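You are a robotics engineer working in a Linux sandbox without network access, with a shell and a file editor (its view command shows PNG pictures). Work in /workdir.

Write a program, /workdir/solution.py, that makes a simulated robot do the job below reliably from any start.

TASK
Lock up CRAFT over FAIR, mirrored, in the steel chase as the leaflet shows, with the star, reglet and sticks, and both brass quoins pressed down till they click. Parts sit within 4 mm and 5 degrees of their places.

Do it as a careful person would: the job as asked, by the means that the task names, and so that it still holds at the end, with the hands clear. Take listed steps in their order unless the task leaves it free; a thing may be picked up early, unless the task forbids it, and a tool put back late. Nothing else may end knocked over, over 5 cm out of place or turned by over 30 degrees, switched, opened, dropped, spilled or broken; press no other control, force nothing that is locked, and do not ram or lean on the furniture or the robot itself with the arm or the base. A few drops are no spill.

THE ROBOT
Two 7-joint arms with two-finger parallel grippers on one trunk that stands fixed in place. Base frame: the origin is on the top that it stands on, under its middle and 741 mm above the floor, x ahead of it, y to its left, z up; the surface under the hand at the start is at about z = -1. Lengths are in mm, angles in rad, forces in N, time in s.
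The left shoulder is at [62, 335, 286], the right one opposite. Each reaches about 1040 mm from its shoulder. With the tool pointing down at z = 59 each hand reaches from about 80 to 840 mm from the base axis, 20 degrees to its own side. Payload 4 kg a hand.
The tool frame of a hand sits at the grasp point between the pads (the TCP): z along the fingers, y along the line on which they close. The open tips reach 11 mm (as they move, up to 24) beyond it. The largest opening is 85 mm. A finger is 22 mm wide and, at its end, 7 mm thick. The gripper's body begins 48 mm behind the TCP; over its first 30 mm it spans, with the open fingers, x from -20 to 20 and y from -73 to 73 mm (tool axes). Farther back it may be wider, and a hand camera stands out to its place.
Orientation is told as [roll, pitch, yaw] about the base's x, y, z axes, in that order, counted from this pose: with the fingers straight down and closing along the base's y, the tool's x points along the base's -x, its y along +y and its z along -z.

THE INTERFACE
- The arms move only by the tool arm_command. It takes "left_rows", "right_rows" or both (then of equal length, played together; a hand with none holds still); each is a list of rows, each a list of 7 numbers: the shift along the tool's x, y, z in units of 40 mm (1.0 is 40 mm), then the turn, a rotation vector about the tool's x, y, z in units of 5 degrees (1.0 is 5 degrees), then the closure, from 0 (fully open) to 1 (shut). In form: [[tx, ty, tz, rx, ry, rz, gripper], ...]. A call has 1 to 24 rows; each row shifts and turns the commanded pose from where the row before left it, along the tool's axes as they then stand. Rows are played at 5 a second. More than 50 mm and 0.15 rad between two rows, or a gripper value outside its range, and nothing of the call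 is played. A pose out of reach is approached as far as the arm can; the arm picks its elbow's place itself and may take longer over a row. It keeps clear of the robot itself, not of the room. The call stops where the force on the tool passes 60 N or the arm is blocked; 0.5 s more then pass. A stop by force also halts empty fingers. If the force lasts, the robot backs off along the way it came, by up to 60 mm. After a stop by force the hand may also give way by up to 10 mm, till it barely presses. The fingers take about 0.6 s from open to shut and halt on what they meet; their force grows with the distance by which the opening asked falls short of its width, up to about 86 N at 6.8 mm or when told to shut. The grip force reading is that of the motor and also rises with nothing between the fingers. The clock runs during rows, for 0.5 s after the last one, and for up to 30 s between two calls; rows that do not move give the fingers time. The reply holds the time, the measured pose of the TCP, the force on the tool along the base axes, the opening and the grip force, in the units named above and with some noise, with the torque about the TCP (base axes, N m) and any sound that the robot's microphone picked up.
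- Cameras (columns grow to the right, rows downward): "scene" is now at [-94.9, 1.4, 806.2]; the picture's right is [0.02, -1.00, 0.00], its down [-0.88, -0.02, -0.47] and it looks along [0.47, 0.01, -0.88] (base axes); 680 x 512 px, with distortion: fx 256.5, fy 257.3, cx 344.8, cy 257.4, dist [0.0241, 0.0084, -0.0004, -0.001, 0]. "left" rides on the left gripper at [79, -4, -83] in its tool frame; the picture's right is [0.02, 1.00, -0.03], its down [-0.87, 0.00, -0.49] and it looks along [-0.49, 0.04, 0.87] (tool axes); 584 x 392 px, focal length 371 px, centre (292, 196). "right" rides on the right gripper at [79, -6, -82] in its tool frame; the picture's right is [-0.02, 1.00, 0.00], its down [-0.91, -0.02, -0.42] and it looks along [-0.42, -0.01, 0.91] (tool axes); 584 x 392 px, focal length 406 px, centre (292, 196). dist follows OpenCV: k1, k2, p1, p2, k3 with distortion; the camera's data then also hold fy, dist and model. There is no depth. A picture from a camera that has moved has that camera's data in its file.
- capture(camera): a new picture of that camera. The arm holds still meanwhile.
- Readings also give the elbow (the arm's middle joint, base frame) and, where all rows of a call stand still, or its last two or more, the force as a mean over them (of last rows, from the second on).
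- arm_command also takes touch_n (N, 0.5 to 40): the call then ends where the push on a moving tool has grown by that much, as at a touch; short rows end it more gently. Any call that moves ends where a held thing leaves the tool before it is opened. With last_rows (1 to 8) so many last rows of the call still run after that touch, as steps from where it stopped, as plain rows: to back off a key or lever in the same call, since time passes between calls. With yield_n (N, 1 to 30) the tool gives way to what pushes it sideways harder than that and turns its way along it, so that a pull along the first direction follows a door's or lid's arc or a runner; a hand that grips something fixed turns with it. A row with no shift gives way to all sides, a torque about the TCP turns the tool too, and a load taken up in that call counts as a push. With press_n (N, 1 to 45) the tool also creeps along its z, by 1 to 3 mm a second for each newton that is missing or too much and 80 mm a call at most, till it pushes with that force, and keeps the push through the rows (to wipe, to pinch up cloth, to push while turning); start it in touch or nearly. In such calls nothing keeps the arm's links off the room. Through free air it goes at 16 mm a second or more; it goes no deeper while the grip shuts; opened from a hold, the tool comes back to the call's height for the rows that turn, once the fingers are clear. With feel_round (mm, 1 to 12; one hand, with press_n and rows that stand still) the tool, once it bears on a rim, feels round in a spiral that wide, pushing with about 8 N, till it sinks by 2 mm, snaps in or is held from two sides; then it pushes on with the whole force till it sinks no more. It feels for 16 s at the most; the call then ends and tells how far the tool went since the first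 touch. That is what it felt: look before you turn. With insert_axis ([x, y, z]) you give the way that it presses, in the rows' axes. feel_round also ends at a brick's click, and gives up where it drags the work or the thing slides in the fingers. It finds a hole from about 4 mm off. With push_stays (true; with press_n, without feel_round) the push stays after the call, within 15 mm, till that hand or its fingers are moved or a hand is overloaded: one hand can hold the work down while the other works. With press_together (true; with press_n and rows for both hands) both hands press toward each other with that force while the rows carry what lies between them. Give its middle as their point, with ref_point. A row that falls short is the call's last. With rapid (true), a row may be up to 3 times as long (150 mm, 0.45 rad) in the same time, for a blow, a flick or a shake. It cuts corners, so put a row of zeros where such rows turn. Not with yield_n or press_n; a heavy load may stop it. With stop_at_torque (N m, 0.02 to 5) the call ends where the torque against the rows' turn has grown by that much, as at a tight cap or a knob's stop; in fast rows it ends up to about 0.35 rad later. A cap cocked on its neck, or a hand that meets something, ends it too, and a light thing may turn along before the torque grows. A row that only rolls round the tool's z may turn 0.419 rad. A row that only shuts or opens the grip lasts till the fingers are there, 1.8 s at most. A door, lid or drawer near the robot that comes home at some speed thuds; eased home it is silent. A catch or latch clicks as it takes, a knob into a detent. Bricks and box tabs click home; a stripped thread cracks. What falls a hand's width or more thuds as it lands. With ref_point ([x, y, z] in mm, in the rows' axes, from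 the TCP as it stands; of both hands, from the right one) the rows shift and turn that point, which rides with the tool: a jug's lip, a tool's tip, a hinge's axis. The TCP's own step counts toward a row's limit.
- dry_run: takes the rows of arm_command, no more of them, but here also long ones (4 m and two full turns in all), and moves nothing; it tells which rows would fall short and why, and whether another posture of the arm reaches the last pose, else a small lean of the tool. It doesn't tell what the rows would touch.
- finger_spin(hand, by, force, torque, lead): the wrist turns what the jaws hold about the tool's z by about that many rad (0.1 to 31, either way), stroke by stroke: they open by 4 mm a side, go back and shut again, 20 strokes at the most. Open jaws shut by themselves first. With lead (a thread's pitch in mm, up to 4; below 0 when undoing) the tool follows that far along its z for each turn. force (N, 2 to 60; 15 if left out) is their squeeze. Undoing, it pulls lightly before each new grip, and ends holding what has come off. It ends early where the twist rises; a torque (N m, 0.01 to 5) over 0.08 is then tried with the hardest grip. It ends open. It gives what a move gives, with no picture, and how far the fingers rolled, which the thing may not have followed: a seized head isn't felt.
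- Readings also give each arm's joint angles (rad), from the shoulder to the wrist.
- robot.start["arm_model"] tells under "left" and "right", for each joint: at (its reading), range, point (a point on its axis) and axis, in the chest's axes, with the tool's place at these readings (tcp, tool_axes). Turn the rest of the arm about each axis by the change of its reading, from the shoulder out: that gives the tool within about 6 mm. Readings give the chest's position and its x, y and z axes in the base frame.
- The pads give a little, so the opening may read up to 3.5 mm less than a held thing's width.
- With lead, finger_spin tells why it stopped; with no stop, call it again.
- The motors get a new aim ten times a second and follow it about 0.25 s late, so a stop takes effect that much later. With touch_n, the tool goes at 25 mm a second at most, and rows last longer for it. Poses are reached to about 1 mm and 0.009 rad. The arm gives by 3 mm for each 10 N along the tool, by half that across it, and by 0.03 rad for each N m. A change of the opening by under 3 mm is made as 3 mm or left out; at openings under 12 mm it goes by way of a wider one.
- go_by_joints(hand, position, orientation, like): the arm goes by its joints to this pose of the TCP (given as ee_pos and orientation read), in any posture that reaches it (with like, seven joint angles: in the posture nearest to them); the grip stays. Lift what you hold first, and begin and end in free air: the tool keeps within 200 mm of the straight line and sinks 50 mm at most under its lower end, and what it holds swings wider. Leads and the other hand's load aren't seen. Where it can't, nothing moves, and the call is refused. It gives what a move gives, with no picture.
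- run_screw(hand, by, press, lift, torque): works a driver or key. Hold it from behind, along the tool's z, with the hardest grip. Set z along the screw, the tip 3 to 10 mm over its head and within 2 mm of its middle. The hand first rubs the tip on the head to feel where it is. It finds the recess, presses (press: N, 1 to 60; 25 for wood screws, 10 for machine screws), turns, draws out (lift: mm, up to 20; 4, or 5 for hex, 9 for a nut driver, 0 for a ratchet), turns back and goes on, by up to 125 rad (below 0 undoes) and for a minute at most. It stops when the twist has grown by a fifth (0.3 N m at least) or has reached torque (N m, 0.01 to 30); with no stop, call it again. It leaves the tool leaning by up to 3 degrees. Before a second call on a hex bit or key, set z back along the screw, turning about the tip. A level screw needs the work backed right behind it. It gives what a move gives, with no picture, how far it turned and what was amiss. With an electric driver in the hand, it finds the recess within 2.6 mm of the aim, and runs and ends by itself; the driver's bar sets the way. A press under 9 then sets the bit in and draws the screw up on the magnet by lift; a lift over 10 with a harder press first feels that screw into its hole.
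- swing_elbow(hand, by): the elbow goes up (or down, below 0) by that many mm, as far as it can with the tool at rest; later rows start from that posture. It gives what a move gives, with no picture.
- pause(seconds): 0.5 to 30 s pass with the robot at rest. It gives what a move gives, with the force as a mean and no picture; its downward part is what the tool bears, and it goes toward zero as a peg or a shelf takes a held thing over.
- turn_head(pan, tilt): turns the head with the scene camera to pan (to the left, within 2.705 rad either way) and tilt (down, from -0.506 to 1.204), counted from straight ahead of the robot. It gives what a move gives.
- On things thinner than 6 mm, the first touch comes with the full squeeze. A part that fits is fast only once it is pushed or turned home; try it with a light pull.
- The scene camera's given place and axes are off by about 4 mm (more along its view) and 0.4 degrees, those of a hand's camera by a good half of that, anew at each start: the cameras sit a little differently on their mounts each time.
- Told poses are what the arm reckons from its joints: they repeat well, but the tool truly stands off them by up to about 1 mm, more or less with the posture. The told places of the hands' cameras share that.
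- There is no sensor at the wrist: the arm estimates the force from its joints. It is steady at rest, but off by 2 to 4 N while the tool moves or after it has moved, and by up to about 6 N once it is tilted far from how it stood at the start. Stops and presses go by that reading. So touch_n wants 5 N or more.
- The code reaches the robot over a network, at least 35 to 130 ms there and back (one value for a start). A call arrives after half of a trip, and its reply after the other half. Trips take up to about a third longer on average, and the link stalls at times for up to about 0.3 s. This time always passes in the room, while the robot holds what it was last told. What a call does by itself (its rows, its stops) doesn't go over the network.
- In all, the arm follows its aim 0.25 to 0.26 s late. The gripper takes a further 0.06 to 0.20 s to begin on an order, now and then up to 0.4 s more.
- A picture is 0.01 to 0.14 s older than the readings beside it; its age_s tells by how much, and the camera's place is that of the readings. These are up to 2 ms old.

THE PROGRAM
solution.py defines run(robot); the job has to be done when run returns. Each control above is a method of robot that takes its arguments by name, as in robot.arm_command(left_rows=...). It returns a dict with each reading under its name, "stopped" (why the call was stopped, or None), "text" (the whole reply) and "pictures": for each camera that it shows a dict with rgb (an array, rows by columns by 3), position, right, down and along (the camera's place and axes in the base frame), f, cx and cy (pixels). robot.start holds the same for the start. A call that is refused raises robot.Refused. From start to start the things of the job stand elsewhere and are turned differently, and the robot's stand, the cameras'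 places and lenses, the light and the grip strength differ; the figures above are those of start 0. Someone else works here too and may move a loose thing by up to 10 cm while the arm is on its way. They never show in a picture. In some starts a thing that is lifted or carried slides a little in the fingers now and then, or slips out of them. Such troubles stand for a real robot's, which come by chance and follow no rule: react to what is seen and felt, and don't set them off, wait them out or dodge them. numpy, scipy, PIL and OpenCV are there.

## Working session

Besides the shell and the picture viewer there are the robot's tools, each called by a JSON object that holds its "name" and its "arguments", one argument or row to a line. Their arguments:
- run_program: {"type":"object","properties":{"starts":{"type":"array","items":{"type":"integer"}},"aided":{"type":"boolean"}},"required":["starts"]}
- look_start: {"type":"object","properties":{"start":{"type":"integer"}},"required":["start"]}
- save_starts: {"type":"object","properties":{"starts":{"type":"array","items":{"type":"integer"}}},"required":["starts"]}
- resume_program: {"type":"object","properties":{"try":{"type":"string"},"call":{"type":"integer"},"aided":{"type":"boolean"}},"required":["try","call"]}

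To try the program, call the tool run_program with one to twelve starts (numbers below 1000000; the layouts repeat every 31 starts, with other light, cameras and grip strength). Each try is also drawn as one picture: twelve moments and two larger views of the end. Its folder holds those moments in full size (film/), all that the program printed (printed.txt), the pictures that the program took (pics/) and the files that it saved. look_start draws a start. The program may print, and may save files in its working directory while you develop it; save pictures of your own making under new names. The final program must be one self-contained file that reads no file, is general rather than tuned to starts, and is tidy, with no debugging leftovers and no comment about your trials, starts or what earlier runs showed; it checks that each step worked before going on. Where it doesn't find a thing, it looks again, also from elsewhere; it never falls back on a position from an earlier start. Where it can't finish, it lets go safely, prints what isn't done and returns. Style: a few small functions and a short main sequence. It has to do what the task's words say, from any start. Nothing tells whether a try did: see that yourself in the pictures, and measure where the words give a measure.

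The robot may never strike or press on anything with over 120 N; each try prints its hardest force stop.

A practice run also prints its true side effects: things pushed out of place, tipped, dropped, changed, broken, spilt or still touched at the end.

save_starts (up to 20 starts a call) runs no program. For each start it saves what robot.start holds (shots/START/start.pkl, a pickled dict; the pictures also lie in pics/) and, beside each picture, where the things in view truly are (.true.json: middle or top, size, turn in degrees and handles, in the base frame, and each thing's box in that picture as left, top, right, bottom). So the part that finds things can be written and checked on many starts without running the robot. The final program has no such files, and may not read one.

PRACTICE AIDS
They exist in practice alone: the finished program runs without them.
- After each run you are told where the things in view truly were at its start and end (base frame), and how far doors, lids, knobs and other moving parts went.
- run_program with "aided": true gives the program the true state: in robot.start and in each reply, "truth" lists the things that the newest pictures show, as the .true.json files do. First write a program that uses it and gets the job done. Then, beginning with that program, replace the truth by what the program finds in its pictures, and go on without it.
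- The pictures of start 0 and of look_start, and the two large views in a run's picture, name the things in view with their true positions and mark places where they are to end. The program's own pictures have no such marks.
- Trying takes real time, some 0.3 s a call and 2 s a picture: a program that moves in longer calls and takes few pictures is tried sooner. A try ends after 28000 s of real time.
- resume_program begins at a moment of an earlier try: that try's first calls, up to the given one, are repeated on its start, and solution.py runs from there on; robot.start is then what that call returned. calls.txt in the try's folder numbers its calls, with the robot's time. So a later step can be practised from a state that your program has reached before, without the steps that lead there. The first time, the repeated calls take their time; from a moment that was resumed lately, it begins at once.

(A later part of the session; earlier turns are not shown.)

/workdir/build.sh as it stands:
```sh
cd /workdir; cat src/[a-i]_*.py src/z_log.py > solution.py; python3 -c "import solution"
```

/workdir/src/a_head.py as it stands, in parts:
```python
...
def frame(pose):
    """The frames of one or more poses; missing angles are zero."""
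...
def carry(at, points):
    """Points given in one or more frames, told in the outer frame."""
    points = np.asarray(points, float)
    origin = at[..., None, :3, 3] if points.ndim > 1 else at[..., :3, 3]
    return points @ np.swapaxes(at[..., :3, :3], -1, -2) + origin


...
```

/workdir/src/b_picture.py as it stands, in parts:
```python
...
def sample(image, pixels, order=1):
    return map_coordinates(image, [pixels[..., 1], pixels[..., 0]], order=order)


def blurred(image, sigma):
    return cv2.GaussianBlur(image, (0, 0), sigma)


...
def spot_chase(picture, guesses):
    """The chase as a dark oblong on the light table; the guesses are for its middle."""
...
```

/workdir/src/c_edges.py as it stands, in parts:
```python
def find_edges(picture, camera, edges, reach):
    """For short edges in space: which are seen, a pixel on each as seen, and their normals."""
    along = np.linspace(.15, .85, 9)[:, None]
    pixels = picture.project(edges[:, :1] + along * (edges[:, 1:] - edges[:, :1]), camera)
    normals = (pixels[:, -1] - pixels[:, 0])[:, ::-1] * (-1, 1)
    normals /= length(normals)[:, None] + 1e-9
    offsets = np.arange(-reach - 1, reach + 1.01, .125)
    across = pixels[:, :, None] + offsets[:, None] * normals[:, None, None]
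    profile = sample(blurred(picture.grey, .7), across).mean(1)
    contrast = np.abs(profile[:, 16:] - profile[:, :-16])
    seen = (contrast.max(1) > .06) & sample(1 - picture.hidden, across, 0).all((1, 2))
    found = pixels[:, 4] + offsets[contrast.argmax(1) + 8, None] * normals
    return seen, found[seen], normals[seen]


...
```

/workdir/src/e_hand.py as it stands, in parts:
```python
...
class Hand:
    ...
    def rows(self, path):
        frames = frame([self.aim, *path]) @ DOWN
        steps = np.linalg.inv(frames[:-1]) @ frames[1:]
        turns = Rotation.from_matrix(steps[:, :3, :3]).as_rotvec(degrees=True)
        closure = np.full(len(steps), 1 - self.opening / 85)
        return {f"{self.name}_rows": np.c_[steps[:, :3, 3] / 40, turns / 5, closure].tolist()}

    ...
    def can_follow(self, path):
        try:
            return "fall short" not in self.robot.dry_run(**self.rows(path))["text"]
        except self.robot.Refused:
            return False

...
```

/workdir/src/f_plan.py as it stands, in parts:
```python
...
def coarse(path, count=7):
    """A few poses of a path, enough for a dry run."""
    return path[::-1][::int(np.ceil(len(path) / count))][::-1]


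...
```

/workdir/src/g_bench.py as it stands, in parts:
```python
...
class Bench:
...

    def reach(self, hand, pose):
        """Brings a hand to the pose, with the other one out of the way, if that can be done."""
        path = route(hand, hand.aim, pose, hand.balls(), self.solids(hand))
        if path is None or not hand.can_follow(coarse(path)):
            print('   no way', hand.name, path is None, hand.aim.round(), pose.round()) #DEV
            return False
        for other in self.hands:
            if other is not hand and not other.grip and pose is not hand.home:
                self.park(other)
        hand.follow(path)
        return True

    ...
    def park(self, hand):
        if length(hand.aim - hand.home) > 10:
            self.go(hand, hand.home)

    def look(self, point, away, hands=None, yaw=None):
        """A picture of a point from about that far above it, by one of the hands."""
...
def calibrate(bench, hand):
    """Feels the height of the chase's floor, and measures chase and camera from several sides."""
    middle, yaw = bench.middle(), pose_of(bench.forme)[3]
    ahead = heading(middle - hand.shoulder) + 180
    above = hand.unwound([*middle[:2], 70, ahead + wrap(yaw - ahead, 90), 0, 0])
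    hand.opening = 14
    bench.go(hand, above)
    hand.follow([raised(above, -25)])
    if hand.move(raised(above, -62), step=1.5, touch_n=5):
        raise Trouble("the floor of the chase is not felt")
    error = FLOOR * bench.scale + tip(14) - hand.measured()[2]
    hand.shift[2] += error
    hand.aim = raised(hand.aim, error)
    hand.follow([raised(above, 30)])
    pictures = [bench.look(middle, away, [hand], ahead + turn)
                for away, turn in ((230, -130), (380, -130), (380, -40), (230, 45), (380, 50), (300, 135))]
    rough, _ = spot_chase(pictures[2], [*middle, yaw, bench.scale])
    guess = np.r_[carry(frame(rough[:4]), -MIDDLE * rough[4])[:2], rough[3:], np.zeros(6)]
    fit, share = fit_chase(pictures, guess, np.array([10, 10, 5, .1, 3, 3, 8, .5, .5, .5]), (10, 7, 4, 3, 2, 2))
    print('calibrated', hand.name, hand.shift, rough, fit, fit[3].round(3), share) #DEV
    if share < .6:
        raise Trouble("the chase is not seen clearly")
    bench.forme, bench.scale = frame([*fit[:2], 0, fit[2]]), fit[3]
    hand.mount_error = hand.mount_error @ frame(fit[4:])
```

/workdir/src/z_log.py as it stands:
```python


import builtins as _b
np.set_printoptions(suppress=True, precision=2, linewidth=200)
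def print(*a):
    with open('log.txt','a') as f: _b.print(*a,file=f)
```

View /workdir/tmp/m.png

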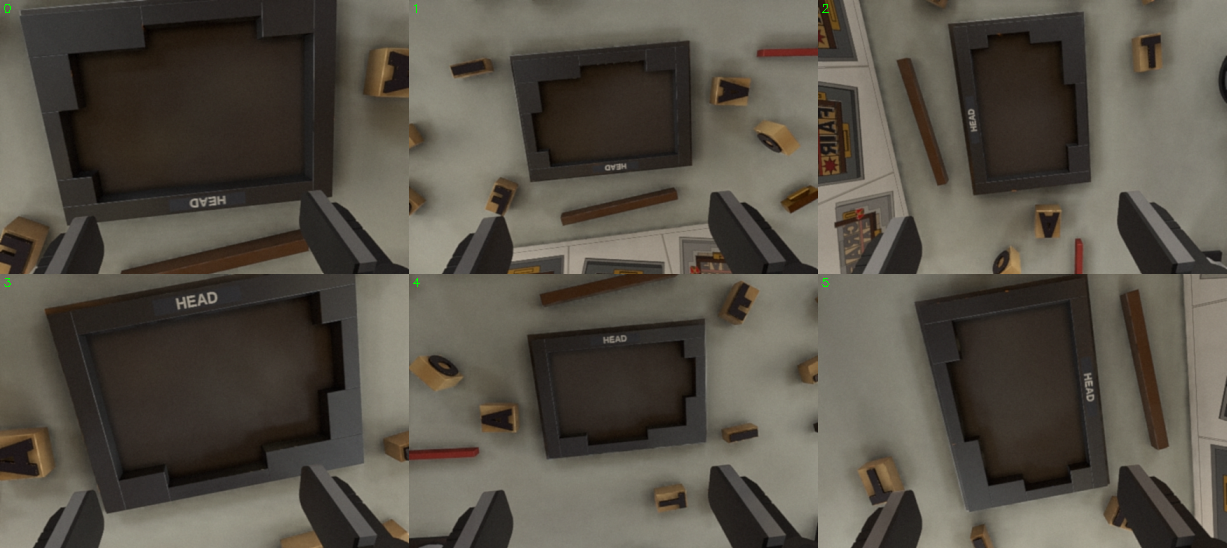

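```bash
cd /workdir && python3 - <<'EOF'
s=open('src/g_bench.py').read()
s=s.replace("""        if path is None or not hand.can_follow(coarse(path)):
""","""        if path is None or not self.can_follow(hand, coarse(path), pose is not hand.home):
""")
s=s.replace("""        for other in self.hands:
            if other is not hand and not other.grip and pose is not hand.home:
                self.park(other)
""","")
s=s.replace("""    def reach(self, hand, pose):""","""    def can_follow(self, hand, path, alone=True):
        for other in self.hands:
            if alone and other is not hand and not other.grip:
                self.park(other)
        return hand.can_follow(path)

    def reach(self, hand, pose):""")
s=s.replace("""    pictures = [bench.look(middle, away, [hand], ahead + turn)
                for away, turn in ((230, -130), (380, -130), (380, -40), (230, 45), (380, 50), (300, 135))]
    rough, _ = spot_chase(pictures[2],""","""    pictures = [bench.look(carry(frame([*middle, ahead + turn]), [0, aside, 0]), away, [hand], ahead + turn)
                for away, aside, turn in ((360, -130, -130), (360, 130, -130), (240, 0, -40), (340, -120, 50),
                                          (340, 120, 50), (240, 0, 135))]
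    rough, _ = spot_chase(pictures[0],""")
open('src/g_bench.py','w').write(s)
s=open('src/c_edges.py').read()
s=s.replace("""sample(blurred(picture.grey, .7), across).mean(1)
    contrast = np.abs(profile[:, 16:] - profile[:, :-16])""","""sample(blurred(picture.rgb.mean(2), .7), across).mean(1)
    contrast = np.abs(profile[:, 16:] - profile[:, :-16]) / (profile.mean(1, keepdims=True) + 20)""")
open('src/c_edges.py','w').write(s)
s=open('src/e_hand.py').read()
import re
s=re.sub(r"print\('   !'.*#DEV","print('   !',self.name,self.reply['stopped'],[l for l in self.reply['text'].split('\\\\n') if 'ound' in l or 'reach' in l]) #DEV",s)
s=s.replace("""            return "fall short" not in self.robot.dry_run(**self.rows(path))["text"]
""","""            text = self.robot.dry_run(**self.rows(path))["text"]
            if "fall short" in text: print('   dry', self.name, text[-250:].replace('\\n', ' ')) #DEV
            return "fall short" not in text
""")
open('src/e_hand.py','w').write(s)
EOF
sh build.sh
```

```text
(no output)
```

{"name": "run_program", "arguments": {
  "starts": [5]
}}

```text
start 5: the program ran to its end; ended at 878 s after 746 calls; force stops 0; side effects: none; picture: runs/010_start5/film.png
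truly, at the start (base frame, mm): letter c type block middle [158.0, -116.0, 7.0], turned -65.0 degrees; letter r type block middle [228.0, 436.0, 7.0], turned 149.0 degrees; letter a type block middle [301.0, 205.0, 7.0], turned -3.0 degrees; letter f type block middle [441.0, -114.0, 7.0], turned 64.0 degrees; letter t type block middle [167.0, -32.0, 7.0], turned -172.0 degrees; letter f type block middle [356.0, -237.0, 7.0], turned -155.0 degrees; letter a type block middle [568.0, -355.0, 7.0], turned -68.0 degrees; letter i type block middle [265.0, -131.0, 7.0], turned -169.0 degrees; letter r type block middle [473.0, -342.0, 7.0], turned -88.0 degrees; star type block middle [423.0, 431.0, 7.0], turned 69.0 degrees; thin red reglet middle [251.0, 324.0, 3.0], turned 90.0 degrees; short spacing stick middle [283.0, -296.0, 3.0], turned 111.0 degrees; long spacing stick middle [466.0, 53.0, 3.0], turned -79.0 degrees; short quoin middle [466.0, 331.0, 3.0], turned 31.0 degrees; long quoin middle [296.0, 425.0, 3.0], turned -96.0 degrees; poster leaflet middle [617.0, 55.0, 135.0], turned -85.0 degrees
truly, at the end (base frame, mm): letter c type block middle [373.0, -9.0, 11.0], turned -86.0 degrees; letter r type block middle [269.0, 218.0, 7.0], turned 150.0 degrees; letter a type block middle [369.0, 59.0, 11.0], turned -86.0 degrees; letter f type block middle [367.0, 91.0, 11.0], turned -86.0 degrees; letter t type block middle [365.0, 119.0, 11.0], turned -86.0 degrees; letter f type block middle [320.0, -12.0, 11.0], turned -86.0 degrees; letter a type block middle [318.0, 21.0, 11.0], turned -86.0 degrees; letter i type block middle [316.0, 47.0, 11.0], turned 94.0 degrees; letter r type block middle [371.0, 24.0, 11.0], turned -86.0 degrees; star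 type block middle [312.0, 107.0, 11.0], turned 4.0 degrees; thin red reglet middle [343.0, 52.0, 7.0], turned 94.0 degrees; short spacing stick middle [347.0, -34.0, 7.0], turned -176.0 degrees; long spacing stick middle [285.0, 41.0, 19.0], turned -86.0 degrees; short quoin middle [349.0, -50.0, 11.0], turned 94.0 degrees; long quoin middle [296.0, 425.0, 3.0], turned -96.0 degrees; steel chase middle [329.0, 38.0, 5.0], turned -86.0 degrees
```

```bash
cd /workdir; cut -c1-300 $(ls -d runs/*/ | tail -1)log.txt | head -90
```

```text
fixtures [332.    48.    -4.    93.75   1.09] 0.8018497439496979 527.8584364647096 53.77747867355799 273.75 0.9975000000000002 0.4908816677050793
   ! left stopped in row 17 (left hand): the force on the tool changed by as much as was asked; the commanded pose now lies on the row's line, as far along as the tool got []
calibrated left [0.   0.   5.55] [329.    42.     0.   -86.25   1.09] [384.78 133.94 -86.17   1.1   -0.03  -0.53   5.25  -0.03  -0.01  -0.04] 1.096 0.8491484184914841
   ! right stopped in row 17 (right hand): the force on the tool changed by as much as was asked; the commanded pose now lies on the row's line, as far along as the tool got []
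calibrated right [0.   0.   5.76] [330.98  42.92   0.   -86.17   1.08] [385.9  134.7  -86.26   1.1    0.66   1.09  -1.71   0.01   0.32   0.13] 1.101 0.841642228739003
  search [310.  48.   0.]
   saw [('A', [302, 206, -3, 0, 0], 154, False, ('R', 77)), ('C', [158, -115, 296, 0, 0], 149, False, ('S', 38)), ('T', [167, -31, 190, 0, 0], 128, False, ('E', 34)), ('long stick', [467, 52, 102, 0, 0], 257, True, ('short stick', 115)), ('I', [266, -131, 10, 0, 0], 142, True, ('F', 99))]
  search [310. 138.   0.]
   saw [('O', [367, 270, 218, 90, 0], 50, False, ('E', 5)), ('T', [167, -30, 187, 0, 0], 151, False, ('E', 35)), ('A', [302, 206, -2, 0, 0], 176, True, ('O', 75)), ('reglet', [253, 325, 90, 0, 0], 131, False, ('A', 124)), ('short stick', [109, 333, 90, 0, 0], 54, False, ('E', 3))]
  search [250. -72.   0.]
   saw [('T', [167, -31, 188, 0, 0], 176, True, ('E', 50)), ('S', [442, -250, 130, 0, 0], 113, False, ('C', 2)), ('C', [158, -115, 296, 0, 0], 189, True, ('S', 48)), ('F', [443, -114, 63, 0, 0], 164, True, ('E', 21)), ('F', [356, -237, 204, 0, 0], 95, False, ('E', 13)), ('short stick', [283, -296, 1
  search [370.  18.   0.]
   saw [('reglet', [251, 326, 92, 0, 0], 105, False, ('O', 69)), ('F', [356, -236, 205, 0, 0], 108, False, ('E', 9))]
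  search [ 400. -252.    0.]
   saw [('A', [569, -356, 292, 0, 0], 221, True, ('O', 76)), ('F', [357, -237, 206, 0, 0], 158, True, ('E', 24)), ('R', [473, -343, 271, 0, 0], 174, True, ('F', 63)), ('S', [442, -251, 308, 0, 0], 132, True, ('C', 21))]
  search [400. 168.   0.]
   saw [('star', [423, 430, 158, 0, 0], 283, True, ('O', 137)), ('O', [364, 270, 42, 90, 0], 164, True, ('E', 91)), ('short quoin', [468, 331, 301, 90, 0], 76, True, ('E', 27)), ('reglet', [251, 324, 90, 0, 0], 189, True, ('I', 168))]
  search [310. -12.   0.]
   saw [('E', [-68, -110, 4, 180, 0], 90, False, ('O', 7))]
  search [430.  18.   0.]
   saw [('long stick', [465, 53, 102, 0, 0], 141, True, ('reglet', 6))]
  search [370.  78.   0.]
   saw []
  search [340. -72.   0.]
   saw []
  search [220.  78.   0.]
   saw []
  search [160. 408.   0.]
   saw [('long stick', [78, 713, 4, 0, 0], 142, False, ('short stick', 26)), ('long stick', [-99, 434, 94, 0, 0], 157, False, ('short stick', 51)), ('long quoin', [298, 425, 264, 90, 0], 101, True, ('short quoin', 39)), ('R', [228, 436, 148, 0, 0], 202, True, ('S', 98)), ('short stick', [108, 335, 9
T 0 168.1
  plan [('left', [167.0, -31.0, 34.0, 8.0, 0.0, 0.0], np.float64(44.0), [361.0, 114.0, 76.0, 94.0, 0.0, 0.0])]
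   saw [('T', [166, -31, 187, 0, 0], 169, True, ('E', 32))]
  plan [('left', [166.0, -31.0, 34.0, 7.0, 0.0, 0.0], np.float64(44.0), [361.0, 114.0, 76.0, 94.0, 0.0, 0.0])]
   gap 44.5 44.0 46.2 [-0.7 -0.2  0. ] [-0.06  0.1   0.25]
   held [ 0.66 -0.66 -1.5 ] 1.0 104
   chase [-0.73 -0.3   0.11] 0.6
   slide True [-0.33 -1.88 -0.5 ]
   slide True [-0.3  -2.99 -0.2 ]
   slide True [ 1.74 -3.93 -0.9 ]
   slide True [ 0.35 -2.23 -0.7 ]
   chase [ 0.08 -0.07 -0.04] 0.71
   CHECK T [ 0.2  -0.56  1.  ] 85
F 0 201.2
  plan [('left', [443.0, -114.0, 34.0, 243.0, 0.0, 0.0], np.float64(44.0), [362.0, 85.0, 76.0, 94.0, 0.0, 0.0])]
   saw [('F', [441, -114, 64, 0, 0], 157, True, ('E', 16))]
  plan [('left', [441.0, -114.0, 34.0, 244.0, 0.0, 0.0], np.float64(44.0), [362.0, 85.0, 76.0, 94.0, 0.0, 0.0])]
   gap 44.5 44.0 45.9 [-1.2  1.5 -0.4] [0.26 0.27 0.25]
   held [ 0.66 -0.66  1.  ] 1.045 83
   chase [0.06 0.07 0.07] 0.51
   slide True [-0.67 -1.06  0.2 ]
   slide True [-0.4  -2.88 -0.9 ]
   slide True [ 2.65 -3.79 -2.  ]
   slide True [ 2.04 -2.44 -1.4 ]
   chase [-0.48  0.6  -0.07] 0.72
   CHECK F [ 0.79 -0.36  1.5 ] 111
A 0 228.5
  plan [('left', [302.0, 206.0, 34.0, 178.0, 0.0, 0.0], np.float64(44.0), [364.0, 54.0, 76.0, 94.0, 0.0, 0.0])]
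   saw [('A', [301, 205, -2, 0, 0], 206, True, ('R', 86))]
  plan [('left', [301.0, 205.0, 34.0, 178.0, 0.0, 0.0], np.float64(44.0), [364.0, 54.0, 76.0, 94.0, 0.0, 0.0])]
   gap 44.0 44.0 45.7 [-1.  -0.3  0.5] [-0.6  -0.03  0.35]
   held [ 1.47 -0.13 -0.5 ] 1.014 104
   chase [ 0.26 -0.55 -0.  ] 0.57
   slide True [-0.16 -0.89 -0.3 ]
   slide True [-0.48 -2.67 -1.3 ]
   slide True [-0.72 -1.76 -1.1 ]
   slide True [-1.3  -1.42 -1.  ]
   chase [-0.41  0.18  0.  ] 0.72
   CHECK A [ 1.56 -0.73 -0.5 ] 144
R 0 252.4
   dry right right hand would fall short: row 14, 15 (row 14: the arm would meet the other arm; short by 59.0 mm and 0.0 rad; no clear posture reaches the last pose from here; it does with the tool turned by [-0.017, 0.262, 0.0] rad about the base axes)
   dry right right hand would fall short: row 15, 16 (row 15: the arm would meet the other arm; short by 59.0 mm and 0.0 rad; no clear posture reaches the last pose from here; it does with the tool turned by [-0.017, 0.262, 0.0] rad about the base axes)
  plan [('right', [473.0, -343.0, 29.0, 181.0, 0.0, 0.0], np.float64(33.9), [419.0, -142.0, 30.0, 180.0, 0.0, 0.0])]
   saw [('R', [473, -343, 271, 0, 0], 152, True, ('F', 52))]
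  plan [('right', [473.0, -343.0, 34.0, 271.0, 0.0, 0.0], np.float64(44.0), [366.0, 19.0, 76.0, 274.0, 0.0, 0.0])]
   gap 44.0 44.0 46.2 [ 1.9 -0.8  0.8] [-0.16 -0.21  0.07]
   held [-0.85  1.13  1.  ] 0.973 86
   chase [ 1.37 -0.82  0.01] 0.61
   slide True [-0.98  0.37 -0.4 ]
   slide True [ 0.94 -2.37 -0.1 ]
   slide True [ 4.94 -4.14  0.  ]
   slide True [ 2.83 -1.19 -0.5 ]
   chase [ 0.31  0.04 -0.04] 0.91
   CHECK R [0. 0. 0.] 140
C 0 289.4
   dry left uld fall short: row 5, 6, 7, 8, 9, 10, 11, 12, 13 (row 5: the arm would meet the other arm; short by 18.0 mm and 0.035 rad; no clear posture reaches the last pose from here; it does with the tool turned by [0.175, 0.192, 0.0] rad about the base axes)
   dry left short: row 5, 6, 7, 8, 9, 10, 11, 12, 13, 14, 15 (row 5: the arm would meet the other arm; short by 141.0 mm and 0.768 rad; no clear posture reaches the last pose from here; it does with the tool turned by [0.175, 0.192, 0.0] rad about the base axes)
  plan [('right', [163.0, -112.0, 29.0, 207.0, 0.0, -15.0], np.float64(30.7), [365.0, -140.0, 29.0, 210.0, 0.0, -15.0])]
   saw [('C', [158, -116, 296, 0, 0], 165, True, ('S', 56))]
   dry left left hand would fall short: row 7, 8, 9, 10 (row 7: the arm would meet the other arm; short by 124.0 mm and 0.227 rad; another posture of the arm reaches the last pose)
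   dry left left hand would fall short: row 6, 7, 8, 9, 10, 11 (row 6: the arm would meet the other arm; short by 113.0 mm and 0.593 rad; another posture of the arm reaches the last pose)
```

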